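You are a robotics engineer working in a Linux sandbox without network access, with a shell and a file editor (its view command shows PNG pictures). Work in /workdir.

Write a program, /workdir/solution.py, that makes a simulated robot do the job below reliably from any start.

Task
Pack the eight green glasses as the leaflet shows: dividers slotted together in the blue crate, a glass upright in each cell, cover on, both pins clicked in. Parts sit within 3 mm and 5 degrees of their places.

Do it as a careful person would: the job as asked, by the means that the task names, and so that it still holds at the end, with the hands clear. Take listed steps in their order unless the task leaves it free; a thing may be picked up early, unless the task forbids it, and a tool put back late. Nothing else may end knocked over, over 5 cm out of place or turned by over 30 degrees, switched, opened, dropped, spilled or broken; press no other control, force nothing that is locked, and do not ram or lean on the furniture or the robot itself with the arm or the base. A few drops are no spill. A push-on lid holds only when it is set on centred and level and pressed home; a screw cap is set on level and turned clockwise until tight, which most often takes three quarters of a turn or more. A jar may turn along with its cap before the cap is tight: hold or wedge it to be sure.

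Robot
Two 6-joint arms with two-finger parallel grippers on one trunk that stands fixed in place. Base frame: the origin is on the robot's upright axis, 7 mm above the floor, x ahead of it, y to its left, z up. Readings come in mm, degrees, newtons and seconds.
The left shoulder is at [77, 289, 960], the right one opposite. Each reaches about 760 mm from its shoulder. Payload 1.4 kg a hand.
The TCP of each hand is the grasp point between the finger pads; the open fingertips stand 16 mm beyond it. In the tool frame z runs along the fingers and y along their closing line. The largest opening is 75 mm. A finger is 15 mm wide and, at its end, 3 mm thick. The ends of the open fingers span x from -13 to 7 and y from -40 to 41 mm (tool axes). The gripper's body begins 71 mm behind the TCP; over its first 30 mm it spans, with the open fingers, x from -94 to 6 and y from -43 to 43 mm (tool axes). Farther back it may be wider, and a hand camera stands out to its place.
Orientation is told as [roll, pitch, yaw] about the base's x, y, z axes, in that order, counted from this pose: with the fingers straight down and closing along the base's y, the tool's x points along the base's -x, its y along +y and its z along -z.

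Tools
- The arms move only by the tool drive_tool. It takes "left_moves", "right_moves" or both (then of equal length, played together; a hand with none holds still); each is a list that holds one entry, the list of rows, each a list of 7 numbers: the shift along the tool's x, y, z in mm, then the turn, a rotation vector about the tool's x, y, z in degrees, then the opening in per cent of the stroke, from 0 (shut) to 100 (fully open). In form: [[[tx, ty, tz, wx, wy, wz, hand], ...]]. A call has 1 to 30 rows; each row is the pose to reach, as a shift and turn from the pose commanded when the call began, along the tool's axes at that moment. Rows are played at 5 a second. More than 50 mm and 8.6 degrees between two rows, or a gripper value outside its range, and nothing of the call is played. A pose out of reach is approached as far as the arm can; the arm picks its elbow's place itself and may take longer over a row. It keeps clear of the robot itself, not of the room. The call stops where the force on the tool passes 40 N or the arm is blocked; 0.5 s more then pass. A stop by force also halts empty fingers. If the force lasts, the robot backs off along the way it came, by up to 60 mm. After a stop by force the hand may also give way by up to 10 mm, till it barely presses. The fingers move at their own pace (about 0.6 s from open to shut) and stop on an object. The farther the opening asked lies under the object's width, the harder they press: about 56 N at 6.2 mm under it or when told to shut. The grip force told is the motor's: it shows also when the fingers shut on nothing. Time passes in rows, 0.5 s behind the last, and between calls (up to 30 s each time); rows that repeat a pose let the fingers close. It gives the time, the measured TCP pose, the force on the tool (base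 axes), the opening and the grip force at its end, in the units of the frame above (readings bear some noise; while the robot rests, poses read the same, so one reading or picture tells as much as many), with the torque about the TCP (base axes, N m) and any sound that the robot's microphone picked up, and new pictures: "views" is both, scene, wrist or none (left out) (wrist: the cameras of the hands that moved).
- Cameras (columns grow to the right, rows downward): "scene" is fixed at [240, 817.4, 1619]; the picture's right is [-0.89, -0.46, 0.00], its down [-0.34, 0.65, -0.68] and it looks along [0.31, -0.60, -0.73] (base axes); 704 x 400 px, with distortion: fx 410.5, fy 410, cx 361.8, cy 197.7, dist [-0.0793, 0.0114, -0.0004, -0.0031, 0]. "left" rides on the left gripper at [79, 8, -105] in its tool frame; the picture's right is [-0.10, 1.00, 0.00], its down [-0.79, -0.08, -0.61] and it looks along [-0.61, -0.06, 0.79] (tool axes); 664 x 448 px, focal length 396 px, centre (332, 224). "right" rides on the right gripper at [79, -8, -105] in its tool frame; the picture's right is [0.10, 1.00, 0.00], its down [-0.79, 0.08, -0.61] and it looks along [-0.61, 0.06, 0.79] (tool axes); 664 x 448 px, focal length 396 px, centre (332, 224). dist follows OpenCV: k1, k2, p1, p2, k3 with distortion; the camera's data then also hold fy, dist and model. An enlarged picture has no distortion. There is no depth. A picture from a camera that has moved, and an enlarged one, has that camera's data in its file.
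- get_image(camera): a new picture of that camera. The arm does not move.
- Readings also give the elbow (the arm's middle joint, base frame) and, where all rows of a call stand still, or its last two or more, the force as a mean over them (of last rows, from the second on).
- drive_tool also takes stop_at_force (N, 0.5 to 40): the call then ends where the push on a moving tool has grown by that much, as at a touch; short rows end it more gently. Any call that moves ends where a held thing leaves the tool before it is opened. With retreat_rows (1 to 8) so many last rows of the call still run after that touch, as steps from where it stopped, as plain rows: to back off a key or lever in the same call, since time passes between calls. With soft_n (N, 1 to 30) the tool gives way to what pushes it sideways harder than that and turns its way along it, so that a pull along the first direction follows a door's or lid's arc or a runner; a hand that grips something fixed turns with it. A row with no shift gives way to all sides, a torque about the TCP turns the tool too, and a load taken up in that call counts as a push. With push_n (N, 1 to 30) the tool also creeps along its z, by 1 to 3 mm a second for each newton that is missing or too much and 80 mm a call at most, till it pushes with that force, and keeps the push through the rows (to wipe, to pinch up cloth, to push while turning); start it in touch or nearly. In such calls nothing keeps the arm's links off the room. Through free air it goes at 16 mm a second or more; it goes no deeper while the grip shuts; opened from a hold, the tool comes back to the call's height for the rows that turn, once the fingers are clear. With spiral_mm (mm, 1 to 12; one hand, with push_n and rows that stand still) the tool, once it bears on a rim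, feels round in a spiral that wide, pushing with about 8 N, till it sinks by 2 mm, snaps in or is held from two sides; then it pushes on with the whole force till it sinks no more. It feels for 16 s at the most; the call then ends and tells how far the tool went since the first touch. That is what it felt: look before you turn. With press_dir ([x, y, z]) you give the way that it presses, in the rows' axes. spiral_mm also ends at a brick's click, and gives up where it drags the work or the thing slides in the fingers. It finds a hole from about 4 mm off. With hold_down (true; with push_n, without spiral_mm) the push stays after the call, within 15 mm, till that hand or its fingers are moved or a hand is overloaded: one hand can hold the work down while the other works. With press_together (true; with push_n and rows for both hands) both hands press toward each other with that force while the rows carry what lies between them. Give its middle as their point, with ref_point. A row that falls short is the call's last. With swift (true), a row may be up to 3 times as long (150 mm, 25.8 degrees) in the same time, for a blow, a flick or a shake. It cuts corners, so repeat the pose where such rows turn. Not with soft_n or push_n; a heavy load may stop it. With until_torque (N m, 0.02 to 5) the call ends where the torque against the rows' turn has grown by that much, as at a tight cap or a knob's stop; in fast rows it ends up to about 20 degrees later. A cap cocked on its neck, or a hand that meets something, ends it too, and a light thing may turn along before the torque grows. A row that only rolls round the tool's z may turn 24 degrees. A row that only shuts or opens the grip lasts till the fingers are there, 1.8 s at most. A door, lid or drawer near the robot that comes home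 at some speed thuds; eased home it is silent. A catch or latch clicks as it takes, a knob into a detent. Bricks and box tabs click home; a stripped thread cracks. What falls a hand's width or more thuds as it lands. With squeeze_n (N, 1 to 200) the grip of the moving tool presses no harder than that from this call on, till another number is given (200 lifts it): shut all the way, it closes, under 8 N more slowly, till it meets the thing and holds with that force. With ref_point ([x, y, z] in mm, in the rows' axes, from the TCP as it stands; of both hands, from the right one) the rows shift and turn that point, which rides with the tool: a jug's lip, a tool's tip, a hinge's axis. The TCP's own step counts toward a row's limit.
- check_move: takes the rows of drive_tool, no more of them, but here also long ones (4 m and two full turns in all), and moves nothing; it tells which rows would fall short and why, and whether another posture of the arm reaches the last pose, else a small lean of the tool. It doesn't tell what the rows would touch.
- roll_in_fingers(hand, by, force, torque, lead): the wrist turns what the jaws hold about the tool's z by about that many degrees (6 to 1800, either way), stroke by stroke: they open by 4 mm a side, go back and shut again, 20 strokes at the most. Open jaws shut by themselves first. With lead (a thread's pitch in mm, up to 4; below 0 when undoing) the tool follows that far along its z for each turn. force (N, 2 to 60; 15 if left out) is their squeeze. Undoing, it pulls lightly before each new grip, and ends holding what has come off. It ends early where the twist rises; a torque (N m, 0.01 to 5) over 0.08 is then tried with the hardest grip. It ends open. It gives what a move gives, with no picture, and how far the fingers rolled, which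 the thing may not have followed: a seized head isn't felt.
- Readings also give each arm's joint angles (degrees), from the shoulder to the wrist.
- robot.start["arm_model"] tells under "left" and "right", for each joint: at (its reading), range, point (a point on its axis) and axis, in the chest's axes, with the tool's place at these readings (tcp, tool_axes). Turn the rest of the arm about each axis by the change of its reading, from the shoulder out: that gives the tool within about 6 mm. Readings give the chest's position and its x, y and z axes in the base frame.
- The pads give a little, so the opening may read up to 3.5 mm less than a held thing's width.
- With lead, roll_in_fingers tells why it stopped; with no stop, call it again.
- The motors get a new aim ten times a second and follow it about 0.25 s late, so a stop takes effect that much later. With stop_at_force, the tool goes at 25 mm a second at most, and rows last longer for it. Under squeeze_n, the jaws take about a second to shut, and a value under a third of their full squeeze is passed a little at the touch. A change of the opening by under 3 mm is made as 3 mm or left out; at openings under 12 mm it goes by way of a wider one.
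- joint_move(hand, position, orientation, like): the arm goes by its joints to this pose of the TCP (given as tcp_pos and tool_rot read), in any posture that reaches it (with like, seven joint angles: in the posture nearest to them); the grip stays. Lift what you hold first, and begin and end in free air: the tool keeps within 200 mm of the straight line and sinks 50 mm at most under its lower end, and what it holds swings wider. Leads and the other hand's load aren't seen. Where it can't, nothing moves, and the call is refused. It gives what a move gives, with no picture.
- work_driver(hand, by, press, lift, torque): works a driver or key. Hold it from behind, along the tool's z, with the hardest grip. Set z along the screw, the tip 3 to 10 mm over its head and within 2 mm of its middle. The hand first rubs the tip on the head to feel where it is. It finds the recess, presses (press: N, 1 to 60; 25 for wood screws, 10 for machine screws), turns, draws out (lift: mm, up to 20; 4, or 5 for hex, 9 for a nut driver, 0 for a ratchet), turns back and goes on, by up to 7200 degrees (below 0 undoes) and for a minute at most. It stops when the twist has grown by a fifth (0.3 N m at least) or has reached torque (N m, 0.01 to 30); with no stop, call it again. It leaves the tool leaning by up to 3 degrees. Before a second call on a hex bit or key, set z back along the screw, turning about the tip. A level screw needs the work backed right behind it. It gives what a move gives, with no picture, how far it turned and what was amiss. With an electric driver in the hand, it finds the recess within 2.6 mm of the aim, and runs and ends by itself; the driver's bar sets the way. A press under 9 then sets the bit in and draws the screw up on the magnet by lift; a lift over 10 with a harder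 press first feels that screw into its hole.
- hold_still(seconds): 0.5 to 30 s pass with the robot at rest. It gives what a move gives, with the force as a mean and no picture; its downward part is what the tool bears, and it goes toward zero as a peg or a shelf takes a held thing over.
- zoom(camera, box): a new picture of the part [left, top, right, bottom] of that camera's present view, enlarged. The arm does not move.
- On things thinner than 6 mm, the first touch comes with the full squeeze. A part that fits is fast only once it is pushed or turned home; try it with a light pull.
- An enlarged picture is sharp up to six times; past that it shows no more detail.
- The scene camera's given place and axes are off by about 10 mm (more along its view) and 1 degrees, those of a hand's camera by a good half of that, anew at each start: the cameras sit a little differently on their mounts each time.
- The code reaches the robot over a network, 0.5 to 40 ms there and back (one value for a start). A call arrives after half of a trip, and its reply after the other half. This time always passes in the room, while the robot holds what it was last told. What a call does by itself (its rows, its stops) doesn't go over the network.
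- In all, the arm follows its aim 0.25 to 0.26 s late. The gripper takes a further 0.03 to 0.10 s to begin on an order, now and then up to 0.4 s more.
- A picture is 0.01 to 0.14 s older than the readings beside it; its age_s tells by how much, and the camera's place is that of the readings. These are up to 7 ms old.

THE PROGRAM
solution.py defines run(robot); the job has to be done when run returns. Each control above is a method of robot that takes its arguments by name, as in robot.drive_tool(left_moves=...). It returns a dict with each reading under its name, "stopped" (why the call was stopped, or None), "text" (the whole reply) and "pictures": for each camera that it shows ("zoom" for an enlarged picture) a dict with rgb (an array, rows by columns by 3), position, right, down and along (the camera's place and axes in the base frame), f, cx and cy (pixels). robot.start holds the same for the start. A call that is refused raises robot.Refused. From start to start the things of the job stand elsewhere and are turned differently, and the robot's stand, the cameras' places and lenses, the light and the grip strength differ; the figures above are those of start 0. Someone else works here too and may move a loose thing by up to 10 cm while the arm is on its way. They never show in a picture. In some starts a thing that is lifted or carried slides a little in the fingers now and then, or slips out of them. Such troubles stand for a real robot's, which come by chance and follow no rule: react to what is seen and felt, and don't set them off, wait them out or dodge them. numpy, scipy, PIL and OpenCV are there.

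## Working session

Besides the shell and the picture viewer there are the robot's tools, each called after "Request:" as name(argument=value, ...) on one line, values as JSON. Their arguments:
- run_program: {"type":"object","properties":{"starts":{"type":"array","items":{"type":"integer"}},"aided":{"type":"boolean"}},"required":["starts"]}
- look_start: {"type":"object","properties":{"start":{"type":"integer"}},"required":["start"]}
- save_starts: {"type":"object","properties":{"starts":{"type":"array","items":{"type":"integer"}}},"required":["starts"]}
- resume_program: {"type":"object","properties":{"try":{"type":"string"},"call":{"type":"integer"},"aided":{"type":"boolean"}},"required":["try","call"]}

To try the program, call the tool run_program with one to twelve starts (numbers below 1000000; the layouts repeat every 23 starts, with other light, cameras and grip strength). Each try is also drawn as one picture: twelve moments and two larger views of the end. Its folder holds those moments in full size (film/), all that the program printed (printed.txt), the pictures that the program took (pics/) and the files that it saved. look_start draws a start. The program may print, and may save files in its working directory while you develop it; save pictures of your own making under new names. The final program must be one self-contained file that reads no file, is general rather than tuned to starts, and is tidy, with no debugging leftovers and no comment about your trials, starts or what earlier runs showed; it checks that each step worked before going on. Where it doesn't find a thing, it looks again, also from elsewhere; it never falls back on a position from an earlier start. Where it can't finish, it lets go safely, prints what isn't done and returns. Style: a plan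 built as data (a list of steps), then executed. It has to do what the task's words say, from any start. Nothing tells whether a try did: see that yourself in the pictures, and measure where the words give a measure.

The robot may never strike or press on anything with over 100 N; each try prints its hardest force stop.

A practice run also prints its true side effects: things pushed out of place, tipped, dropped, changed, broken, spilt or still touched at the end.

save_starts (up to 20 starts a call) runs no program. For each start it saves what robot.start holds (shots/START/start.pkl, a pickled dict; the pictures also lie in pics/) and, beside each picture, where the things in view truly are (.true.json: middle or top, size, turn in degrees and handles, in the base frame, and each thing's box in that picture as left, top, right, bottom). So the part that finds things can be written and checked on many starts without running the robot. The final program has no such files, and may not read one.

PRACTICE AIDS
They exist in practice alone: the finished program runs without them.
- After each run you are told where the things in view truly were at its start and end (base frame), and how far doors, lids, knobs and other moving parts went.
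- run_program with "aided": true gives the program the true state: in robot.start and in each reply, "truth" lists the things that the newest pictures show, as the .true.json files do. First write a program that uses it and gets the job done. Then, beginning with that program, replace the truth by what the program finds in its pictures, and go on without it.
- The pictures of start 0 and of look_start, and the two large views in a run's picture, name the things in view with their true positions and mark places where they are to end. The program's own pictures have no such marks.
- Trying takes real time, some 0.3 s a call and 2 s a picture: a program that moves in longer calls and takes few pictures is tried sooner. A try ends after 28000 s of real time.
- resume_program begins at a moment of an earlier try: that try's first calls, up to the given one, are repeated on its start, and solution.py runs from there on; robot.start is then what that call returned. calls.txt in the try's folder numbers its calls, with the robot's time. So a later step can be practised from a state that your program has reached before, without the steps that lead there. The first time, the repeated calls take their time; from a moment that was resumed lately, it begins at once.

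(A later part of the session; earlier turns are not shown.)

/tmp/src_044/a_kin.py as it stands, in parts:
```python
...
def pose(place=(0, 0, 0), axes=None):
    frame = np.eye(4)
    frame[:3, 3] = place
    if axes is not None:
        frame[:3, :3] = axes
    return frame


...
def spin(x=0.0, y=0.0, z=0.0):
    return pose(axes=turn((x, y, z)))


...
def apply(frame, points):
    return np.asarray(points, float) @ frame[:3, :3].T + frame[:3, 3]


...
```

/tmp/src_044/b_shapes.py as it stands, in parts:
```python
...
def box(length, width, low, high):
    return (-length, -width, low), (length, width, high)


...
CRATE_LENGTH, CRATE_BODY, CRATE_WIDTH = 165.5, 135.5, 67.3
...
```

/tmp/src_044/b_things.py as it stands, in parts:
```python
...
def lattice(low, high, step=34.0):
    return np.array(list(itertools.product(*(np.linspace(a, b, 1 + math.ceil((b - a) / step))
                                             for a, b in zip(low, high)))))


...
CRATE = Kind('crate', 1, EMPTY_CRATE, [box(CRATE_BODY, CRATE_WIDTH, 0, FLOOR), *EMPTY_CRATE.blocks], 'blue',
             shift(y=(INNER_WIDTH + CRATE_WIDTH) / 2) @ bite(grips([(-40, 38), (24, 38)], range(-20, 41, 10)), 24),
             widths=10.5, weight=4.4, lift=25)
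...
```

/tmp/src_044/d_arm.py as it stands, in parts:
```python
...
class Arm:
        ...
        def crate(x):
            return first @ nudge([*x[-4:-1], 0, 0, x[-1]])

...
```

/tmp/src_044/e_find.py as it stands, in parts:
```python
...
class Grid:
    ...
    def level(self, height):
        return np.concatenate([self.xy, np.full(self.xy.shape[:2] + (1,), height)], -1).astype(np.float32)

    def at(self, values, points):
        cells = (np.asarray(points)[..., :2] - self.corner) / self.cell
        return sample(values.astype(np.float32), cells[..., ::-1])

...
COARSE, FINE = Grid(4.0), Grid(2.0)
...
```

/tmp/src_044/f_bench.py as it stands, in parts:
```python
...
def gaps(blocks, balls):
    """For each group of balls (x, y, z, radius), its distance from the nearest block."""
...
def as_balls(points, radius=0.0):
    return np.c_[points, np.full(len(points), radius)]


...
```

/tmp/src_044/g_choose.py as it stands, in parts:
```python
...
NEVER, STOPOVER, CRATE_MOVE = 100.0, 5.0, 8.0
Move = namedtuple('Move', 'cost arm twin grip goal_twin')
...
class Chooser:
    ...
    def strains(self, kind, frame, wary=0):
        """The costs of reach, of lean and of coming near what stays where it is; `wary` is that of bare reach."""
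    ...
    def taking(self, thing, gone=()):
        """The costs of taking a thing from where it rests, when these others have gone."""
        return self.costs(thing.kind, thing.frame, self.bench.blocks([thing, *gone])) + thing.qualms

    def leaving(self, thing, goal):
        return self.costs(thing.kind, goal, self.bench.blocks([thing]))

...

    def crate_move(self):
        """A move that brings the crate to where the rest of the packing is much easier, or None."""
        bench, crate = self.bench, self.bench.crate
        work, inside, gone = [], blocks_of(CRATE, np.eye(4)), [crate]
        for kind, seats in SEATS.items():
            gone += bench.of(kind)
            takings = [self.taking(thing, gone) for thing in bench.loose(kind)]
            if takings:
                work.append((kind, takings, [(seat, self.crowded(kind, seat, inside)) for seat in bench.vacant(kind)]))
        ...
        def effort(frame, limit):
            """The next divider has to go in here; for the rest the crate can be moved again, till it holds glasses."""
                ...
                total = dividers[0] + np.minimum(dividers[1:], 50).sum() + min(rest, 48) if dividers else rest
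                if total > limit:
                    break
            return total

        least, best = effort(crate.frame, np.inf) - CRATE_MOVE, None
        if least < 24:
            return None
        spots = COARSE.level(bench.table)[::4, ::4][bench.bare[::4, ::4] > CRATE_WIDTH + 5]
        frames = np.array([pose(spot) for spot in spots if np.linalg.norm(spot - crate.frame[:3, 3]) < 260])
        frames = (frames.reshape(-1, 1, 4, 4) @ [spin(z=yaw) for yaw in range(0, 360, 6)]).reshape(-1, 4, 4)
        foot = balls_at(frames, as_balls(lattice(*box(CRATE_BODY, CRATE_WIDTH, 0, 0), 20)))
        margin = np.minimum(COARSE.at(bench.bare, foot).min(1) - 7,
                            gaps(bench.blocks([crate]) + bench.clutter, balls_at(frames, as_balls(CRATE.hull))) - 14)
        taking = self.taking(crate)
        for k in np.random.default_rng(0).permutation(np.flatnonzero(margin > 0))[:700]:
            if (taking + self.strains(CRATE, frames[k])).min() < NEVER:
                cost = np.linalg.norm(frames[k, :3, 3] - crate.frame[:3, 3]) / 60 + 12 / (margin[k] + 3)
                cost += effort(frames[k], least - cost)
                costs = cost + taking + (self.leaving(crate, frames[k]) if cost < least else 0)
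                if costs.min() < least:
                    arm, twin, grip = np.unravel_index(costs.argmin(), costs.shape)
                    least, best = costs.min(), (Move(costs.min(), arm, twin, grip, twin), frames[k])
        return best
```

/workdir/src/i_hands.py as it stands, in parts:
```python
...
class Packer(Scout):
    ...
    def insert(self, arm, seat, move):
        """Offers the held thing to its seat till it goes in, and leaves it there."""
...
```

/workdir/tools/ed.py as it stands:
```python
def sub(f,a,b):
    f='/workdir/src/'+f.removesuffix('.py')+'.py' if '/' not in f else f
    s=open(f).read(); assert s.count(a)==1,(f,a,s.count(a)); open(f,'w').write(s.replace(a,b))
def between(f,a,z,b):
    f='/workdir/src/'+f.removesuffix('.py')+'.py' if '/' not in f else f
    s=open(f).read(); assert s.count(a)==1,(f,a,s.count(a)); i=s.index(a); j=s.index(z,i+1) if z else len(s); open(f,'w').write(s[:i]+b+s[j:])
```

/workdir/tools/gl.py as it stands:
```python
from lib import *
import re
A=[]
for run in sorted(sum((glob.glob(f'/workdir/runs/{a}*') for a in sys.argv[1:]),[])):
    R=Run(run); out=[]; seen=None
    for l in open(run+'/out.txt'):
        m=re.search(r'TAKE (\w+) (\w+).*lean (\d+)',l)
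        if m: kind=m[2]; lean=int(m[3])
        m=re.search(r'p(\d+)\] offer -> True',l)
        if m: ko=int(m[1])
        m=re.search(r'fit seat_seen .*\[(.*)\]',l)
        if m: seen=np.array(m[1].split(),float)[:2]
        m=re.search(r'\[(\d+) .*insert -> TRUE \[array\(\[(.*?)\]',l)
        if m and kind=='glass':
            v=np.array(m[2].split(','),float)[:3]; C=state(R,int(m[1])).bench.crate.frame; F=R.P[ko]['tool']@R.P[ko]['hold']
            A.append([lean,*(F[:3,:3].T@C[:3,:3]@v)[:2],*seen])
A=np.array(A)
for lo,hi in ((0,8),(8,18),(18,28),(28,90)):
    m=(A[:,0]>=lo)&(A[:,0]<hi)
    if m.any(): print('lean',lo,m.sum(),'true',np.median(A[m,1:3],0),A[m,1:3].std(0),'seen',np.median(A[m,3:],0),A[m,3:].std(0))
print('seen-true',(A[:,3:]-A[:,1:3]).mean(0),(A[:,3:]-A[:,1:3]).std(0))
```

Request:
run_program(starts=[11,26,29,46,54,55,56,58,59,61,62,63], aided=true)

```text
start 11: the program ran to its end; ended at 1050 s after 754 calls; force stops 0; side effects: none; picture: runs/044_start11/film.png
truly, at the start (base frame, mm): blue glass crate middle [513.0, 107.0, 757.0], turned 171.0 degrees; long divider middle [441.0, 444.0, 762.0], turned 16.0 degrees; short divider middle [501.0, 505.0, 762.0], turned 16.0 degrees; short divider middle [357.0, 463.0, 762.0], turned 16.0 degrees; short divider middle [418.0, 524.0, 762.0], turned 16.0 degrees; green dessert glass middle [597.0, -62.0, 767.0], turned -62.0 degrees; green dessert glass middle [683.0, -255.0, 775.0], turned -80.0 degrees; green dessert glass middle [727.0, -116.0, 772.0], turned -147.0 degrees; green dessert glass middle [594.0, -143.0, 775.0], turned -78.0 degrees; green dessert glass middle [611.0, -221.0, 775.0], turned -78.0 degrees; green dessert glass middle [457.0,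 -275.0, 773.0], turned 90.0 degrees; green dessert glass middle [456.0, -166.0, 775.0], turned 14.0 degrees; green dessert glass middle [532.0, -238.0, 775.0], turned -78.0 degrees; clear crate cover middle [468.0, 352.0, 775.0], turned 16.0 degrees; red locking pin middle [514.0, -143.0, 752.0], turned -23.0 degrees; red locking pin middle [469.0, -363.0, 744.0], turned -146.0 degrees
truly, at the end (base frame, mm): blue glass crate middle [426.0, 59.0, 757.0], turned 102.0 degrees; long divider middle [426.0, 59.0, 758.0], turned -78.0 degrees; short divider middle [413.0, 122.0, 758.0], turned 12.0 degrees; green dessert glass middle [377.0, 146.0, 771.0], turned -30.0 degrees; green dessert glass middle [449.0, 96.0, 771.0], turned -64.0 degrees; green dessert glass middle [435.0, 159.0, 771.0], turned -112.0 degrees; green dessert glass middle [462.0, 34.0, 771.0], turned -43.0 degrees; green dessert glass middle [390.0, 82.0, 771.0], turned -32.0 degrees; green dessert glass middle [417.0, -41.0, 771.0], turned 44.0 degrees; green dessert glass middle [404.0, 21.0, 771.0], turned 50.0 degrees; green dessert glass middle [475.0, -30.0, 771.0], turned -37.0 degrees; clear crate cover middle [426.0, 59.0, 803.0], turned -78.0 degrees; red locking pin middle [458.0, -90.0, 780.0], turned -88.0 degrees; red locking pin middle [394.0, 208.0, 780.0], turned -176.0 degrees; divider board middle [449.0, 415.0, 744.0], turned -74.0 degrees

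start 26: the program ran to its end; ended at 1369 s after 1138 calls; force stops 0; side effects: none; picture: runs/044_start26/film.png
truly, at the start (base frame, mm): blue glass crate middle [387.0, 21.0, 754.0], turned 82.0 degrees; long divider middle [383.0, 391.0, 759.0], turned 7.0 degrees; short divider middle [453.0, 442.0, 759.0], turned 7.0 degrees; short divider middle [304.0, 425.0, 759.0], turned 7.0 degrees; short divider middle [374.0, 475.0, 759.0], turned 7.0 degrees; green dessert glass middle [551.0, -202.0, 772.0], turned -85.0 degrees; green dessert glass middle [576.0, -270.0, 772.0], turned 175.0 degrees; green dessert glass middle [619.0, -353.0, 769.0], turned -62.0 degrees; green dessert glass middle [471.0, -209.0, 772.0], turned -85.0 degrees; green dessert glass middle [477.0, -288.0, 772.0], turned -85.0 degrees; green dessert glass middle [484.0, -368.0, 772.0], turned -85.0 degrees; green dessert glass middle [391.0, -215.0, 772.0], turned -85.0 degrees; green dessert glass middle [358.0, -302.0, 772.0], turned -29.0 degrees; clear crate cover middle [394.0, 296.0, 771.0], turned 7.0 degrees; red locking pin middle [550.0, -349.0, 749.0], turned 12.0 degrees; red locking pin middle [348.0, -406.0, 749.0], turned -136.0 degrees
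truly, at the end (base frame, mm): blue glass crate middle [382.0, 22.0, 754.0], turned 81.0 degrees; long divider middle [382.0, 21.0, 755.0], turned -99.0 degrees; short divider middle [371.0, -42.0, 755.0], turned -9.0 degrees; short divider middle [382.0, 21.0, 755.0], turned -9.0 degrees; green dessert glass middle [416.0, 48.0, 768.0], turned -70.0 degrees; green dessert glass middle [406.0, -15.0, 768.0], turned -65.0 degrees; green dessert glass middle [348.0, -5.0, 768.0], turned -43.0 degrees; green dessert glass middle [337.0, -69.0, 768.0], turned -148.0 degrees; green dessert glass middle [397.0, -78.0, 768.0], turned -78.0 degrees; clear crate cover middle [381.0, 22.0, 799.0], turned -99.0 degrees; red locking pin middle [358.0, -129.0, 776.0], turned -130.0 degrees; divider board middle [387.0, 362.0, 741.0], turned -83.0 degrees

start 29: the program ran to its end; ended at 1585 s after 1270 calls; force stops 0; side effects: none; picture: runs/044_start29/film.png
truly, at the start (base frame, mm): blue glass crate middle [488.0, 59.0, 757.0], turned 176.0 degrees; long divider middle [562.0, 354.0, 762.0], turned -9.0 degrees; short divider middle [643.0, 384.0, 762.0], turned -9.0 degrees; short divider middle [494.0, 407.0, 762.0], turned -9.0 degrees; short divider middle [575.0, 437.0, 762.0], turned -9.0 degrees; green dessert glass middle [513.0, -258.0, 775.0], turned -103.0 degrees; green dessert glass middle [495.0, -336.0, 775.0], turned -103.0 degrees; green dessert glass middle [529.0, -424.0, 772.0], turned -90.0 degrees; green dessert glass middle [459.0, -181.0, 770.0], turned 174.0 degrees; green dessert glass middle [417.0, -319.0, 775.0], turned -103.0 degrees; green dessert glass middle [407.0, -409.0, 775.0], turned -80.0 degrees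; green dessert glass middle [374.0, -203.0, 775.0], turned -100.0 degrees; green dessert glass middle [271.0, -225.0, 772.0], turned -52.0 degrees; clear crate cover middle [547.0, 259.0, 774.0], turned -9.0 degrees; red locking pin middle [277.0, -336.0, 752.0], turned -107.0 degrees; red locking pin middle [343.0, -284.0, 751.0], turned -40.0 degrees
truly, at the end (base frame, mm): blue glass crate middle [360.0, 18.0, 757.0], turned 81.0 degrees; long divider middle [360.0, 19.0, 758.0], turned -99.0 degrees; short divider middle [370.0, 82.0, 758.0], turned -9.0 degrees; short divider middle [360.0, 19.0, 758.0], turned -9.0 degrees; short divider middle [349.0, -44.0, 758.0], turned -9.0 degrees; green dessert glass middle [335.0, 55.0, 771.0], turned -78.0 degrees; green dessert glass middle [394.0, 45.0, 771.0], turned -67.0 degrees; green dessert glass middle [346.0, 118.0, 771.0], turned -42.0 degrees; green dessert glass middle [405.0, 109.0, 771.0], turned 31.0 degrees; green dessert glass middle [325.0, -8.0, 771.0], turned -66.0 degrees; green dessert glass middle [374.0, -81.0, 771.0], turned -117.0 degrees; green dessert glass middle [384.0, -17.0, 771.0], turned -85.0 degrees; green dessert glass middle [316.0, -71.0, 771.0], turned -17.0 degrees; clear crate cover middle [360.0, 18.0, 802.0], turned -99.0 degrees; red locking pin middle [336.0, -132.0, 779.0], turned -130.0 degrees; red locking pin middle [384.0, 169.0, 779.0], turned 88.0 degrees

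start 46: the program did not end by itself; ended at 144 s after 84 calls; force stops 0; side effects: none; picture: runs/044_start46/film.png
truly, at the start (base frame, mm): blue glass crate middle [490.0, 68.0, 758.0], turned -131.0 degrees; long divider middle [476.0, 429.0, 763.0], turned 8.0 degrees; short divider middle [544.0, 481.0, 763.0], turned 8.0 degrees; short divider middle [396.0, 460.0, 763.0], turned 8.0 degrees; short divider middle [464.0, 512.0, 763.0], turned 8.0 degrees; green dessert glass middle [651.0, -152.0, 776.0], turned 30.0 degrees; green dessert glass middle [649.0, -260.0, 776.0], turned -79.0 degrees; green dessert glass middle [643.0, -326.0, 776.0], turned 13.0 degrees; green dessert glass middle [571.0, -164.0, 776.0], turned -126.0 degrees; green dessert glass middle [571.0, -296.0, 776.0], turned -165.0 degrees; green dessert glass middle [441.0, -192.0, 776.0], turned 98.0 degrees; green dessert glass middle [431.0, -327.0, 776.0], turned 120.0 degrees; green dessert glass middle [492.0, -291.0, 776.0], turned -79.0 degrees; clear crate cover middle [489.0, 334.0, 775.0], turned 8.0 degrees; red locking pin middle [568.0, -346.0, 753.0], turned 95.0 degrees; divider board middle [480.0, 399.0, 745.0], turned -82.0 degrees
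truly, at the end (base frame, mm): blue glass crate middle [490.0, 68.0, 758.0], turned -131.0 degrees; long divider middle [476.0, 429.0, 763.0], turned 8.0 degrees; short divider middle [544.0, 481.0, 763.0], turned 8.0 degrees; short divider middle [396.0, 460.0, 763.0], turned 8.0 degrees; short divider middle [464.0, 512.0, 763.0], turned 8.0 degrees; green dessert glass middle [651.0, -152.0, 776.0], turned 30.0 degrees; green dessert glass middle [649.0, -260.0, 776.0], turned -79.0 degrees; green dessert glass middle [643.0, -326.0, 776.0], turned 13.0 degrees; green dessert glass middle [571.0, -164.0, 776.0], turned -126.0 degrees; green dessert glass middle [571.0, -296.0, 776.0], turned -165.0 degrees; green dessert glass middle [441.0, -192.0, 776.0], turned 98.0 degrees; green dessert glass middle [431.0, -327.0, 776.0], turned 120.0 degrees; green dessert glass middle [492.0, -291.0, 776.0], turned -79.0 degrees; clear crate cover middle [489.0, 334.0, 775.0], turned 8.0 degrees; red locking pin middle [497.0, -341.0, 753.0], turned 116.0 degrees; red locking pin middle [568.0, -346.0, 753.0], turned 95.0 degrees

start 54: the program did not end by itself; ended at 151 s after 88 calls; force stops 0; side effects: none; picture: runs/044_start54/film.png
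truly, at the start (base frame, mm): blue glass crate middle [398.0, 163.0, 753.0], turned 7.0 degrees; long divider middle [318.0, 538.0, 758.0], turned 11.0 degrees; short divider middle [383.0, 594.0, 758.0], turned 11.0 degrees; short divider middle [236.0, 565.0, 758.0], turned 11.0 degrees; short divider middle [302.0, 621.0, 758.0], turned 11.0 degrees; green dessert glass middle [554.0, -34.0, 771.0], turned -75.0 degrees; green dessert glass middle [574.0, -111.0, 771.0], turned -75.0 degrees; green dessert glass middle [563.0, -222.0, 771.0], turned 131.0 degrees; green dessert glass middle [476.0, -54.0, 771.0], turned -75.0 degrees; green dessert glass middle [497.0, -131.0, 771.0], turned -75.0 degrees; green dessert glass middle [427.0, -146.0, 771.0], turned -39.0 degrees; green dessert glass middle [399.0, -74.0, 771.0], turned -75.0 degrees; green dessert glass middle [333.0, -150.0, 768.0], turned -106.0 degrees; clear crate cover middle [337.0, 444.0, 771.0], turned 11.0 degrees; red locking pin middle [496.0, -237.0, 748.0], turned -58.0 degrees; red locking pin middle [323.0, -80.0, 746.0], turned -140.0 degrees
truly, at the end (base frame, mm): blue glass crate middle [398.0, 163.0, 753.0], turned 7.0 degrees; long divider middle [318.0, 538.0, 758.0], turned 11.0 degrees; short divider middle [383.0, 594.0, 758.0], turned 11.0 degrees; short divider middle [236.0, 565.0, 758.0], turned 11.0 degrees; short divider middle [302.0, 621.0, 758.0], turned 11.0 degrees; green dessert glass middle [554.0, -34.0, 771.0], turned -75.0 degrees; green dessert glass middle [574.0, -111.0, 771.0], turned -75.0 degrees; green dessert glass middle [563.0, -222.0, 771.0], turned 131.0 degrees; green dessert glass middle [476.0, -54.0, 771.0], turned -75.0 degrees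; green dessert glass middle [497.0, -131.0, 771.0], turned -75.0 degrees; green dessert glass middle [427.0, -146.0, 771.0], turned -39.0 degrees; green dessert glass middle [399.0, -74.0, 771.0], turned -75.0 degrees; green dessert glass middle [333.0, -150.0, 768.0], turned -106.0 degrees; clear crate cover middle [337.0, 444.0, 771.0], turned 11.0 degrees; red locking pin middle [496.0, -237.0, 748.0], turned -58.0 degrees; red locking pin middle [323.0, -80.0, 746.0], turned -140.0 degrees

start 55: the program did not end by itself; ended at 140 s after 81 calls; force stops 0; side effects: none; picture: runs/044_start55/film.png
truly, at the start (base frame, mm): blue glass crate middle [417.0, -93.0, 769.0], turned -143.0 degrees; long divider middle [504.0, 255.0, 774.0], turned -14.0 degrees; short divider middle [587.0, 278.0, 774.0], turned -14.0 degrees; short divider middle [441.0, 314.0, 774.0], turned -14.0 degrees; short divider middle [524.0, 337.0, 774.0], turned -14.0 degrees; green dessert glass middle [480.0, -365.0, 788.0], turned -106.0 degrees; green dessert glass middle [458.0, -442.0, 788.0], turned -106.0 degrees; green dessert glass middle [436.0, -519.0, 788.0], turned -106.0 degrees; green dessert glass middle [352.0, -334.0, 788.0], turned -34.0 degrees; green dessert glass middle [381.0, -420.0, 788.0], turned -106.0 degrees; green dessert glass middle [376.0, -490.0, 788.0], turned -103.0 degrees; green dessert glass middle [234.0, -397.0, 788.0], turned 160.0 degrees; green dessert glass middle [298.0, -444.0, 788.0], turned -179.0 degrees; clear crate cover middle [481.0, 162.0, 787.0], turned -14.0 degrees; red locking pin middle [155.0, -497.0, 756.0], turned -154.0 degrees; red locking pin middle [285.0, -320.0, 764.0], turned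 0.0 degrees
truly, at the end (base frame, mm): blue glass crate middle [417.0, -93.0, 769.0], turned -143.0 degrees; long divider middle [504.0, 255.0, 774.0], turned -14.0 degrees; short divider middle [587.0, 278.0, 774.0], turned -14.0 degrees; short divider middle [441.0, 314.0, 774.0], turned -14.0 degrees; short divider middle [524.0, 337.0, 774.0], turned -14.0 degrees; green dessert glass middle [480.0, -365.0, 788.0], turned -106.0 degrees; green dessert glass middle [458.0, -442.0, 788.0], turned -106.0 degrees; green dessert glass middle [436.0, -519.0, 788.0], turned -106.0 degrees; green dessert glass middle [352.0, -334.0, 788.0], turned -34.0 degrees; green dessert glass middle [381.0, -420.0, 788.0], turned -106.0 degrees; green dessert glass middle [376.0, -490.0, 788.0], turned -103.0 degrees; green dessert glass middle [234.0, -397.0, 788.0], turned 160.0 degrees; green dessert glass middle [298.0, -444.0, 788.0], turned -179.0 degrees; clear crate cover middle [481.0, 162.0, 787.0], turned -14.0 degrees; red locking pin middle [155.0, -497.0, 756.0], turned -154.0 degrees; red locking pin middle [285.0, -320.0, 764.0], turned 0.0 degrees

start 56: the program ran to its end; ended at 994 s after 733 calls; force stops 0; side effects: none; picture: runs/044_start56/film.png
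truly, at the start (base frame, mm): blue glass crate middle [426.0, 1.0, 763.0], turned 93.0 degrees; long divider middle [392.0, 373.0, 768.0], turned 5.0 degrees; short divider middle [462.0, 422.0, 768.0], turned 5.0 degrees; short divider middle [313.0, 408.0, 768.0], turned 5.0 degrees; short divider middle [384.0, 457.0, 768.0], turned 5.0 degrees; green dessert glass middle [598.0, -220.0, 781.0], turned -45.0 degrees; green dessert glass middle [584.0, -298.0, 781.0], turned -82.0 degrees; green dessert glass middle [604.0, -383.0, 781.0], turned 93.0 degrees; green dessert glass middle [494.0, -230.0, 781.0], turned -82.0 degrees; green dessert glass middle [505.0, -309.0, 781.0], turned -82.0 degrees; green dessert glass middle [528.0, -410.0, 781.0], turned 51.0 degrees; green dessert glass middle [425.0, -287.0, 781.0], turned 10.0 degrees; green dessert glass middle [341.0, -315.0, 779.0], turned -136.0 degrees; clear crate cover middle [401.0, 278.0, 781.0], turned 5.0 degrees; red locking pin middle [456.0, -396.0, 770.0], turned -82.0 degrees; red locking pin middle [432.0, -344.0, 758.0], turned -63.0 degrees
truly, at the end (base frame, mm): blue glass crate middle [426.0, 1.0, 763.0], turned 93.0 degrees; long divider middle [426.0, 1.0, 764.0], turned -87.0 degrees; short divider middle [429.0, -63.0, 764.0], turned 2.0 degrees; short divider middle [423.0, 64.0, 764.0], turned 3.0 degrees; short divider middle [426.0, 1.0, 764.0], turned 3.0 degrees; green dessert glass middle [451.0, 97.0, 777.0], turned -13.0 degrees; green dessert glass middle [391.0, 95.0, 777.0], turned -42.0 degrees; green dessert glass middle [454.0, 33.0, 777.0], turned 144.0 degrees; green dessert glass middle [458.0, -30.0, 777.0], turned -49.0 degrees; green dessert glass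 middle [401.0, -96.0, 777.0], turned -39.0 degrees; green dessert glass middle [394.0, 30.0, 777.0], turned 103.0 degrees; green dessert glass middle [398.0, -33.0, 777.0], turned 54.0 degrees; green dessert glass middle [460.0, -94.0, 777.0], turned 178.0 degrees; clear crate cover middle [425.0, 1.0, 809.0], turned -87.0 degrees; red locking pin middle [419.0, 153.0, 785.0], turned -158.0 degrees; red locking pin middle [433.0, -152.0, 786.0], turned -97.0 degrees

start 58: the program ran to its end; ended at 958 s after 717 calls; force stops 0; side effects: none; picture: runs/044_start58/film.png
truly, at the start (base frame, mm): blue glass crate middle [491.0, 45.0, 762.0], turned -96.0 degrees; long divider middle [516.0, 406.0, 767.0], turned -5.0 degrees; short divider middle [595.0, 441.0, 767.0], turned -5.0 degrees; short divider middle [445.0, 455.0, 767.0], turned -5.0 degrees; short divider middle [524.0, 490.0, 767.0], turned -5.0 degrees; green dessert glass middle [529.0, -191.0, 781.0], turned -40.0 degrees; green dessert glass middle [501.0, -287.0, 781.0], turned -97.0 degrees; green dessert glass middle [512.0, -366.0, 781.0], turned 43.0 degrees; green dessert glass middle [431.0, -197.0, 781.0], turned -97.0 degrees; green dessert glass middle [422.0, -277.0, 781.0], turned -97.0 degrees; green dessert glass middle [412.0, -356.0, 781.0], turned -97.0 degrees; green dessert glass middle [322.0, -149.0, 781.0], turned 35.0 degrees; green dessert glass middle [323.0, -286.0, 781.0], turned -62.0 degrees; clear crate cover middle [507.0, 311.0, 780.0], turned -5.0 degrees; red locking pin middle [352.0, -349.0, 769.0], turned -97.0 degrees; red locking pin middle [264.0, -354.0, 757.0], turned -115.0 degrees
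truly, at the end (base frame, mm): blue glass crate middle [491.0, 46.0, 762.0], turned -95.0 degrees; long divider middle [491.0, 45.0, 763.0], turned -95.0 degrees; short divider middle [485.0, -18.0, 763.0], turned -6.0 degrees; short divider middle [498.0, 109.0, 763.0], turned -5.0 degrees; short divider middle [491.0, 46.0, 763.0], turned -5.0 degrees; green dessert glass middle [471.0, 144.0, 777.0], turned -5.0 degrees; green dessert glass middle [464.0, 80.0, 777.0], turned -71.0 degrees; green dessert glass middle [524.0, 75.0, 777.0], turned 76.0 degrees; green dessert glass middle [518.0, 11.0, 777.0], turned -75.0 degrees; green dessert glass middle [513.0, -53.0, 777.0], turned -66.0 degrees; green dessert glass middle [458.0, 16.0, 777.0], turned -60.0 degrees; green dessert glass middle [530.0, 139.0, 777.0], turned 47.0 degrees; green dessert glass middle [452.0, -48.0, 777.0], turned -48.0 degrees; clear crate cover middle [491.0, 45.0, 808.0], turned -95.0 degrees; red locking pin middle [477.0, -106.0, 785.0], turned -179.0 degrees; red locking pin middle [505.0, 198.0, 786.0], turned 83.0 degrees

start 59: the program ran to its end; ended at 1029 s after 731 calls; force stops 1, the hardest at 40 N; side effects: none; picture: runs/044_start59/film.png
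truly, at the start (base frame, mm): blue glass crate middle [484.0, 236.0, 756.0], turned 149.0 degrees; long divider middle [420.0, 583.0, 761.0], turned 15.0 degrees; short divider middle [482.0, 643.0, 761.0], turned 15.0 degrees; short divider middle [336.0, 605.0, 761.0], turned 15.0 degrees; short divider middle [398.0, 665.0, 761.0], turned 15.0 degrees; green dessert glass middle [596.0, 2.0, 774.0], turned -79.0 degrees; green dessert glass middle [632.0, -68.0, 774.0], turned 55.0 degrees; green dessert glass middle [627.0, -155.0, 774.0], turned -79.0 degrees; green dessert glass middle [526.0, 10.0, 774.0], turned 27.0 degrees; green dessert glass middle [551.0, -87.0, 774.0], turned 21.0 degrees; green dessert glass middle [549.0, -171.0, 774.0], turned -79.0 degrees; green dessert glass middle [410.0, 1.0, 774.0], turned 38.0 degrees; green dessert glass middle [433.0, -93.0, 774.0], turned -170.0 degrees; clear crate cover middle [444.0, 490.0, 774.0], turned 15.0 degrees; red locking pin middle [395.0, -195.0, 745.0], turned 130.0 degrees; red locking pin middle [431.0, -194.0, 763.0], turned -79.0 degrees
truly, at the end (base frame, mm): blue glass crate middle [370.0, 213.0, 756.0], turned 102.0 degrees; long divider middle [370.0, 213.0, 757.0], turned -78.0 degrees; short divider middle [383.0, 150.0, 757.0], turned 12.0 degrees; short divider middle [356.0, 275.0, 757.0], turned 12.0 degrees; short divider middle [369.0, 212.0, 757.0], turned 12.0 degrees; green dessert glass middle [333.0, 236.0, 770.0], turned -45.0 degrees; green dessert glass middle [405.0, 187.0, 770.0], turned 81.0 degrees; green dessert glass middle [420.0, 125.0, 770.0], turned -36.0 degrees; green dessert glass middle [393.0, 250.0, 770.0], turned 32.0 degrees; green dessert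 glass middle [346.0, 174.0, 770.0], turned 46.0 degrees; green dessert glass middle [362.0, 114.0, 770.0], turned -45.0 degrees; green dessert glass middle [320.0, 300.0, 770.0], turned 130.0 degrees; green dessert glass middle [378.0, 313.0, 770.0], turned -147.0 degrees; clear crate cover middle [369.0, 212.0, 802.0], turned -78.0 degrees; red locking pin middle [402.0, 63.0, 779.0], turned -57.0 degrees; red locking pin middle [338.0, 361.0, 778.0], turned -114.0 degrees

start 61: the program ran to its end; ended at 1484 s after 1066 calls; force stops 0; side effects: none; picture: runs/044_start61/film.png
truly, at the start (base frame, mm): blue glass crate middle [538.0, -241.0, 772.0], turned 144.0 degrees; long divider middle [614.0, 148.0, 777.0], turned -13.0 degrees; short divider middle [696.0, 172.0, 777.0], turned -13.0 degrees; short divider middle [550.0, 206.0, 777.0], turned -13.0 degrees; short divider middle [633.0, 230.0, 777.0], turned -13.0 degrees; green dessert glass middle [586.0, -461.0, 790.0], turned -103.0 degrees; green dessert glass middle [568.0, -539.0, 790.0], turned -103.0 degrees; green dessert glass middle [409.0, -368.0, 788.0], turned -98.0 degrees; green dessert glass middle [515.0, -431.0, 790.0], turned -157.0 degrees; green dessert glass middle [490.0, -520.0, 790.0], turned -103.0 degrees; green dessert glass middle [472.0, -598.0, 790.0], turned -103.0 degrees; green dessert glass middle [316.0, -545.0, 788.0], turned -78.0 degrees; green dessert glass middle [412.0, -502.0, 790.0], turned -103.0 degrees; clear crate cover middle [592.0, 54.0, 790.0], turned -13.0 degrees; red locking pin middle [560.0, -598.0, 767.0], turned -12.0 degrees; red locking pin middle [310.0, -481.0, 759.0], turned 16.0 degrees
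truly, at the end (base frame, mm): blue glass crate middle [420.0, -144.0, 772.0], turned -101.0 degrees; long divider middle [420.0, -144.0, 773.0], turned -102.0 degrees; short divider middle [433.0, -81.0, 773.0], turned -11.0 degrees; short divider middle [420.0, -144.0, 773.0], turned -11.0 degrees; short divider middle [407.0, -207.0, 773.0], turned -12.0 degrees; green dessert glass middle [410.0, -44.0, 786.0], turned -55.0 degrees; green dessert glass middle [468.0, -56.0, 786.0], turned -45.0 degrees; green dessert glass middle [442.0, -182.0, 786.0], turned -139.0 degrees; green dessert glass middle [430.0, -244.0, 786.0], turned 160.0 degrees; green dessert glass middle [455.0, -120.0, 786.0], turned -47.0 degrees; green dessert glass middle [398.0, -107.0, 786.0], turned -41.0 degrees; green dessert glass middle [372.0, -232.0, 786.0], turned -114.0 degrees; green dessert glass middle [384.0, -170.0, 786.0], turned -42.0 degrees; clear crate cover middle [420.0, -144.0, 818.0], turned -101.0 degrees; red locking pin middle [390.0, -294.0, 795.0], turned -93.0 degrees; red locking pin middle [449.0, 6.0, 795.0], turned 49.0 degrees

start 62: the program ran to its end; ended at 1081 s after 793 calls; force stops 0; side effects: none; picture: runs/044_start62/film.png
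truly, at the start (base frame, mm): blue glass crate middle [422.0, 201.0, 772.0], turned -33.0 degrees; long divider middle [365.0, 566.0, 777.0], turned 17.0 degrees; short divider middle [424.0, 629.0, 777.0], turned 17.0 degrees; short divider middle [280.0, 584.0, 777.0], turned 17.0 degrees; short divider middle [339.0, 647.0, 777.0], turned 17.0 degrees; green dessert glass middle [595.0, -14.0, 790.0], turned -82.0 degrees; green dessert glass middle [606.0, -94.0, 790.0], turned -82.0 degrees; green dessert glass middle [638.0, -161.0, 790.0], turned -95.0 degrees; green dessert glass middle [516.0, -26.0, 790.0], turned -82.0 degrees; green dessert glass middle [527.0, -105.0, 790.0], turned -82.0 degrees; green dessert glass middle [375.0, -65.0, 790.0], turned 0.0 degrees; green dessert glass middle [437.0, -37.0, 790.0], turned -82.0 degrees; green dessert glass middle [402.0, -169.0, 790.0], turned 7.0 degrees; clear crate cover middle [393.0, 475.0, 789.0], turned 17.0 degrees; red locking pin middle [479.0, -193.0, 779.0], turned -82.0 degrees; red locking pin middle [577.0, -182.0, 766.0], turned -75.0 degrees
truly, at the end (base frame, mm): blue glass crate middle [357.0, 177.0, 772.0], turned -67.0 degrees; long divider middle [357.0, 177.0, 773.0], turned -67.0 degrees; short divider middle [358.0, 177.0, 773.0], turned 22.0 degrees; short divider middle [332.0, 236.0, 773.0], turned 22.0 degrees; short divider middle [382.0, 118.0, 773.0], turned 22.0 degrees; green dessert glass middle [397.0, 158.0, 786.0], turned -45.0 degrees; green dessert glass middle [317.0, 195.0, 786.0], turned -44.0 degrees; green dessert glass middle [292.0, 252.0, 786.0], turned -35.0 degrees; green dessert glass middle [422.0, 101.0, 786.0], turned -49.0 degrees; green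 dessert glass middle [342.0, 135.0, 786.0], turned -39.0 degrees; green dessert glass middle [349.0, 277.0, 786.0], turned 43.0 degrees; green dessert glass middle [373.0, 218.0, 786.0], turned -58.0 degrees; green dessert glass middle [366.0, 76.0, 786.0], turned 52.0 degrees; clear crate cover middle [357.0, 177.0, 817.0], turned -67.0 degrees; red locking pin middle [299.0, 318.0, 794.0], turned -117.0 degrees; red locking pin middle [416.0, 36.0, 795.0], turned -41.0 degrees

start 63: the program did not end by itself; ended at 139 s after 82 calls; force stops 0; side effects: none; picture: runs/044_start63/film.png
truly, at the start (base frame, mm): blue glass crate middle [482.0, -47.0, 760.0], turned 129.0 degrees; long divider middle [494.0, 349.0, 765.0], turned 0.0 degrees; short divider middle [569.0, 390.0, 765.0], turned 0.0 degrees; short divider middle [419.0, 391.0, 765.0], turned 0.0 degrees; short divider middle [494.0, 433.0, 765.0], turned 0.0 degrees; green dessert glass middle [620.0, -284.0, 778.0], turned -72.0 degrees; green dessert glass middle [626.0, -352.0, 778.0], turned -83.0 degrees; green dessert glass middle [652.0, -429.0, 778.0], turned -116.0 degrees; green dessert glass middle [537.0, -282.0, 778.0], turned -83.0 degrees; green dessert glass middle [546.0, -362.0, 778.0], turned -83.0 degrees; green dessert glass middle [556.0, -441.0, 778.0], turned -83.0 degrees; green dessert glass middle [419.0, -301.0, 778.0], turned 89.0 degrees; green dessert glass middle [467.0, -371.0, 778.0], turned -83.0 degrees; clear crate cover middle [493.0, 253.0, 778.0], turned 0.0 degrees; red locking pin middle [501.0, -424.0, 755.0], turned 135.0 degrees; red locking pin middle [402.0, -416.0, 755.0], turned 169.0 degrees
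truly, at the end (base frame, mm): blue glass crate middle [482.0, -47.0, 760.0], turned 129.0 degrees; long divider middle [494.0, 349.0, 765.0], turned 0.0 degrees; short divider middle [569.0, 390.0, 765.0], turned 0.0 degrees; short divider middle [419.0, 391.0, 765.0], turned 0.0 degrees; short divider middle [494.0, 433.0, 765.0], turned 0.0 degrees; green dessert glass middle [620.0, -284.0, 778.0], turned -72.0 degrees; green dessert glass middle [626.0, -352.0, 778.0], turned -83.0 degrees; green dessert glass middle [652.0, -429.0, 778.0], turned -116.0 degrees; green dessert glass middle [537.0, -282.0, 778.0], turned -83.0 degrees; green dessert glass middle [546.0, -362.0, 778.0], turned -83.0 degrees; green dessert glass middle [556.0, -441.0, 778.0], turned -83.0 degrees; green dessert glass middle [419.0, -301.0, 778.0], turned 89.0 degrees; green dessert glass middle [467.0, -371.0, 778.0], turned -83.0 degrees; clear crate cover middle [493.0, 253.0, 778.0], turned 0.0 degrees; red locking pin middle [501.0, -424.0, 755.0], turned 135.0 degrees; red locking pin middle [402.0, -416.0, 755.0], turned 169.0 degrees
```

```bash
cd /workdir && python3 tools/s.py 044 | cut -c1-900; grep -c UNEXP runs/044*/out.txt | grep -v ":0"; python3 tools/fin.py 044; python3 tools/gl.py 044
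```

```text
11: @ Lcr0>@ Llo5.@ Lsh5. Lsh5. Lsh5.@ Rgl15. Rgl19. Rgl15. Rgl25. Rgl25. Rgl35. Rgl40. Rgl60> Rgl35.@ Lco5.@ Rpi32!!. push!!!*! Rpi2> Lpi43!!. push!!!!*!@ [1050s p221 cpu 62] 
26:  Llo5......G......G......G...... <c422p114 the long divider does not go into its seat>> Llo5......G.@ Lsh5. Lsh8. Lsh15.@ Rgl5. Rgl0. Rgl15. Rgl10. Rgl15. Rgl15. Rgl20. Rgl27.@ Lco5.@ Rpi2> Rpi32!!. push!!*! Rpi3> Lpi32!!. push!!*!@ [1369s p311 cpu 53] 
29: @ Lcr0>@ Llo10.@ Lsh5. Lsh10......G. Lsh25.@ Rgl10. Rgl0. Rgl5. Rgl15. Rgl10. Rgl9 <c509p150 stopped in row 8 (right hand): the held thing left the tool; the commanded pose > <c509p150 the right arm was stopped: stopped in row 8 (right hand): the held thing left th> Rgl14. Lgl5. Lgl33. Lgl15. Lgl35...... Lgl0. Lgl0.@ Lco10......@ Rpi2> Lpi32!!.!!.!!.!!.!!. push!!!!!*! Rpi10> Rpi32!!. push*!@ [1585s p314 cpu 62] 
46:  
54:  
55:  
56:  Llo5.@ Lsh5. Lsh10. Lsh10.@ Rgl10. Rgl15. Rgl15. Rgl10. Rgl15. Rgl16. Rgl20. Rgl25. Rgl25.@ Lco15.@ Rpi50> Lpi32!!. push!!!*! Rpi32!!. push!!!*!@ [994s p215 cpu 41] 
58:  Llo5.@ Lsh5. Lsh10. Lsh15.@ Rgl10. Rgl15. Rgl20. Lgl20. Rgl25. Rgl25. Rgl35. Rgl35.@ Lco10.@ Rpi0!!. push!!!!*! Rpi3> Lpi32!!. push!!!!!!!*!@ [958s p207 cpu 39] 
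59: @ Lcr0>@ Llo5.@ Lsh5. Lsh5. Lsh15.@ Lgl10. Rgl20. Lgl25. Rgl25. Lgl25. Rgl30. Rgl35. Rgl35.@ Lco5.@ Rpi42!!. push!!!!!* Lpi40!!. push!!!!*!@ [1029s p212 cpu 56] 
61: @ Rcr10>@@ Rcr0>@ Llo35.@@ Rcr0>@ Lsh35. Lsh35.@ Rcr0>@ Lsh35.....G..@ Rgl10. Rgl9. Rgl10 <c483p138 stopped in row 6 (right hand): the held thing left the tool; the commanded pose > <c483p138 the right arm was stopped: stopped in row 6 (right hand): the held thing left th> Rgl10. Rgl6. Rgl15. Rgl20. Rgl25. Rgl25.@ Lco40....@ Rpi43!!.!!.!!.!!.!!.!!.!!.!!.!!.!!.!!. push!!*! Rpi2> Lpi32!!. push!!!!!!! push!!!!*!@ [1484s p284 cpu 97] 
62: @ Lcr0>@ Llo5.@ Lsh5. Lsh5. Lsh10.@ Rgl15. Lgl15. Rgl20. Lgl20. Rgl25. Rgl30. Rgl35. <c541p162 right hand out of reach the arm would meet the other arm; short by 8.0 mm and 1.> Rgl35.@ Lco5.@ Lpi50!!. push!!!!*! Rpi20> Rpi32!!. push!!!!!!*!@ [1081s p221 cpu 62] 
63:  
044_start11 lo 0.0/0/0 | sh 0.8/0/0 | gl 2.1/0/0 | co 0.0/0/0 | pi 0.3/1/1 0.3/0/2
044_start26 lo 1.0/0/0 | sh 1.3/0/0 | gl 1.4/0/0 | co 1.0/0/0 | pi 0.5/0/0 1.0/0/1
044_start29 lo 1.0/0/0 | sh 1.6/0/0 | gl 1.4/0/0 | co 0.0/0/0 | pi 0.5/0/0 0.5/0/0
Traceback (most recent call last):
  File "/workdir/tools/fin.py", line 6, in <module>
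    P=pickle.load(open(run+'/dev.pkl','rb'))['pics']; out=[]; C=np.eye(4); res={}
                  ~~~~^^^^^^^^^^^^^^^^^^^^^
FileNotFoundError: [Errno 2] No such file or directory: '/workdir/runs/044_start46/dev.pkl'
Traceback (most recent call last):
  File "/workdir/tools/gl.py", line 5, in <module>
    R=Run(run); out=[]; seen=None
  File "/workdir/tools/lib.py", line 45, in __init__
    s.run=run if '/' in run else sorted(glob.glob(f'runs/*_start{run}'))[-1]; s.D=pickle.load(open(s.run+'/dev.pkl','rb')); s.P=s.D['pics']
                                                                                              ~~~~^^^^^^^^^^^^^^^^^^^^^^^
FileNotFoundError: [Errno 2] No such file or directory: '/workdir/runs/044_start46/dev.pkl'
```

```bash
cd /workdir && (dmesg 2>/dev/null | grep -i "out of memory\|killed process" | tail -5); free -m; cat runs/044_start46/printed.txt; tail -2 runs/044_start46/calls.txt | cut -c1-200; for s in 46 54 55 63; do rm -rf runs/044_start$s; done; python3 tools/fin.py 044; python3 tools/gl.py 044; cat src/_head.py
```

```text
               total        used        free      shared  buff/cache   available
Mem:            3984         395        3249          13         587        3589
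Swap:              0           0           0
83 143.8 s drive_tool
84 143.8 s get_image
044_start11 lo 0.0/0/0 | sh 0.8/0/0 | gl 2.1/0/0 | co 0.0/0/0 | pi 0.3/1/1 0.3/0/2
044_start26 lo 1.0/0/0 | sh 1.3/0/0 | gl 1.4/0/0 | co 1.0/0/0 | pi 0.5/0/0 1.0/0/1
044_start29 lo 1.0/0/0 | sh 1.6/0/0 | gl 1.4/0/0 | co 0.0/0/0 | pi 0.5/0/0 0.5/0/0
044_start56 lo 0.0/0/0 | sh 1.0/0/0 | gl 1.6/0/0 | co 1.0/0/0 | pi 1.0/0/1 1.3/0/2
044_start58 lo 1.0/0/0 | sh 1.6/0/0 | gl 1.5/0/0 | co 1.0/0/0 | pi 0.7/1/1 0.7/1/3
044_start59 lo 0.0/0/0 | sh 1.4/0/0 | gl 2.3/0/0 | co 1.4/0/0 | pi 1.0/1/1 1.1/0/2
044_start61 lo 0.0/0/0 | sh 0.8/0/0 | gl 1.8/0/0 | co 0.0/0/0 | pi 1.0/1/0 0.4/1/3
044_start62 lo 0.0/0/0 | sh 1.0/0/0 | gl 1.9/0/0 | co 0.0/0/0 | pi 1.7/0/0 0.9/0/2
lean 0 8 true [0.53 0.08] [0.8  0.69] seen [ 0.2  -0.15] [0.89 0.66]
lean 8 26 true [-0.11 -0.18] [1.07 0.73] seen [0.2 0. ] [1.07 0.31]
lean 18 22 true [-0.41 -0.2 ] [0.94 0.63] seen [-0.05 -0.1 ] [0.68 0.44]
lean 28 13 true [-0.37 -0.09] [1.1  0.79] seen [-0.2  0. ] [1.16 0.57]
seen-true [0.21 0.01] [0.51 0.64]
"""Packs eight glasses: dividers into the crate, a glass into each cell, cover on, both pins in."""
import contextlib
import copy
import itertools
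import math
from collections import namedtuple
from dataclasses import dataclass
from functools import lru_cache

import cv2
import numpy as np
from scipy import ndimage
from scipy.optimize import linear_sum_assignment
from scipy.spatial.transform import Rotation
```

```bash
cd /workdir && cat > /tmp/e.py <<'EOF'
import sys; sys.path.insert(0,'tools')
from ed import *
between('src/g_choose.py','        spots = COARSE.level(bench.table)[::4, ::4]',None,'''        taking = self.taking(crate)
        for frame, margin in itertools.islice(self.crate_places(), 700):
            if (taking + self.strains(CRATE, frame)).min() < NEVER:
                cost = np.linalg.norm(frame[:3, 3] - crate.frame[:3, 3]) / 60 + 12 / (margin + 3)
                cost += effort(frame, least - cost)
                costs = cost + taking + (self.leaving(crate, frame) if cost < least else 0)
                if costs.min() < least:
                    arm, twin, grip = np.unravel_index(costs.argmin(), costs.shape)
                    least, best = costs.min(), (Move(costs.min(), arm, twin, grip, twin), frame)
        return best
''')
sub('src/g_choose.py','    def crate_move(self):','''    def crate_places(self):
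        """Frames near the crate at which it has room on the bare table, in mixed order, each with its margin."""
        bench = self.bench
        spots = COARSE.level(bench.table)[::4, ::4][bench.bare[::4, ::4] > CRATE_WIDTH + 5]
        spots = spots[np.linalg.norm(spots - bench.crate.frame[:3, 3], axis=1) < 260]
        foot, blocks = lattice(*box(CRATE_BODY, CRATE_WIDTH, 0, 0), 20), bench.blocks([bench.crate]) + bench.clutter
        for k in np.random.default_rng(0).permutation(60 * len(spots)):
            frame = pose(spots[k // 60]) @ spin(z=6 * k % 360)
            margin = COARSE.at(bench.bare, apply(frame, foot)).min() - 7
            if margin > 0:
                margin = min(margin, gaps(blocks, as_balls(apply(frame, CRATE.hull))[None])[0] - 14)
            if margin > 0:
                yield frame, margin

    def crate_move(self):''')
EOF
python3 /tmp/e.py; sed -i "s/^J.chooser.crate_move(); m('move')/r=J.chooser.crate_move(); m('move'); print(r[1][:3,3],heading(r[1])); B.set_crate(r[1])/; s/J.chooser.route(B.of(PIN)\[0\],B.crate.frame@SEATS\[PIN\]\[0\])/[J.chooser.route(p,B.crate.frame@s) for p in B.of(PIN) for s in SEATS[PIN]]/" tools/mem.py; python3 tools/mem.py runs/044_start62 | tail -8; sed -n 1,60p src/a_kin.py
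```

```text
cover1 anon 136 file 56 peak anon 156 cpu 5.5
glass8 anon 148 file 57 peak anon 187 cpu 11.1
pin2 anon 148 file 57 peak anon 148 cpu 11.3
pin holder0 anon 152 file 57 peak anon 152 cpu 12.3
map anon 162 file 58 peak anon 162 cpu 12.9
views anon 162 file 59 peak anon 162 cpu 12.9
move anon 178 file 59 peak anon 178 cpu 22.6
[436.         204.         747.25805664] 119.99999999999999

# ---------------------------------------------------------------- geometry

UP = np.array([0.0, 0.0, 1.0])
FINGERS_DOWN = np.diag([-1.0, 1.0, -1.0])


def unit(v):
    v = np.asarray(v, float)
    return v / (np.linalg.norm(v, axis=-1, keepdims=True) + 1e-12)


def turn(vector):
    """Rotation matrix of a rotation vector in degrees."""
    return cv2.Rodrigues(np.radians(np.asarray(vector, float)))[0]


def turn_of(matrix):
    """Rotation vector in degrees of a rotation matrix."""
    return Rotation.from_matrix(matrix[:3, :3]).as_rotvec(degrees=True)


def pose(place=(0, 0, 0), axes=None):
    frame = np.eye(4)
    frame[:3, 3] = place
    if axes is not None:
        frame[:3, :3] = axes
    return frame


def shift(x=0.0, y=0.0, z=0.0):
    return pose((x, y, z))


def spin(x=0.0, y=0.0, z=0.0):
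    return pose(axes=turn((x, y, z)))


def inverse(frame):
    return pose(-frame[:3, :3].T @ frame[:3, 3], frame[:3, :3].T)


def apply(frame, points):
    return np.asarray(points, float) @ frame[:3, :3].T + frame[:3, 3]


def wrap(angle, period=360.0):
    return (angle + period / 2) % period - period / 2


def heading(frame):
    return math.degrees(math.atan2(frame[1, 0], frame[0, 0]))


def tilt(frame):
    return math.degrees(math.acos(np.clip(frame[2, 2], -1, 1)))


def levelled(frame):
    return pose(frame[:3, 3]) @ spin(z=heading(frame))Traceback (most recent call last):
  File "/workdir/tools/mem.py", line 23, in <module>
    [J.chooser.route(p,B.crate.frame@s) for p in B.of(PIN) for s in SEATS[PIN]]; m('route')
     ~~~~~~~~~~~~~~~^^^^^^^^^^^^^^^^^^^
  File "/workdir/src/g_choose.py", line 137, in route
    raise Trouble(f'no hand can take the {thing.kind.name} to its place')
Trouble: no hand can take the pin to its place
```

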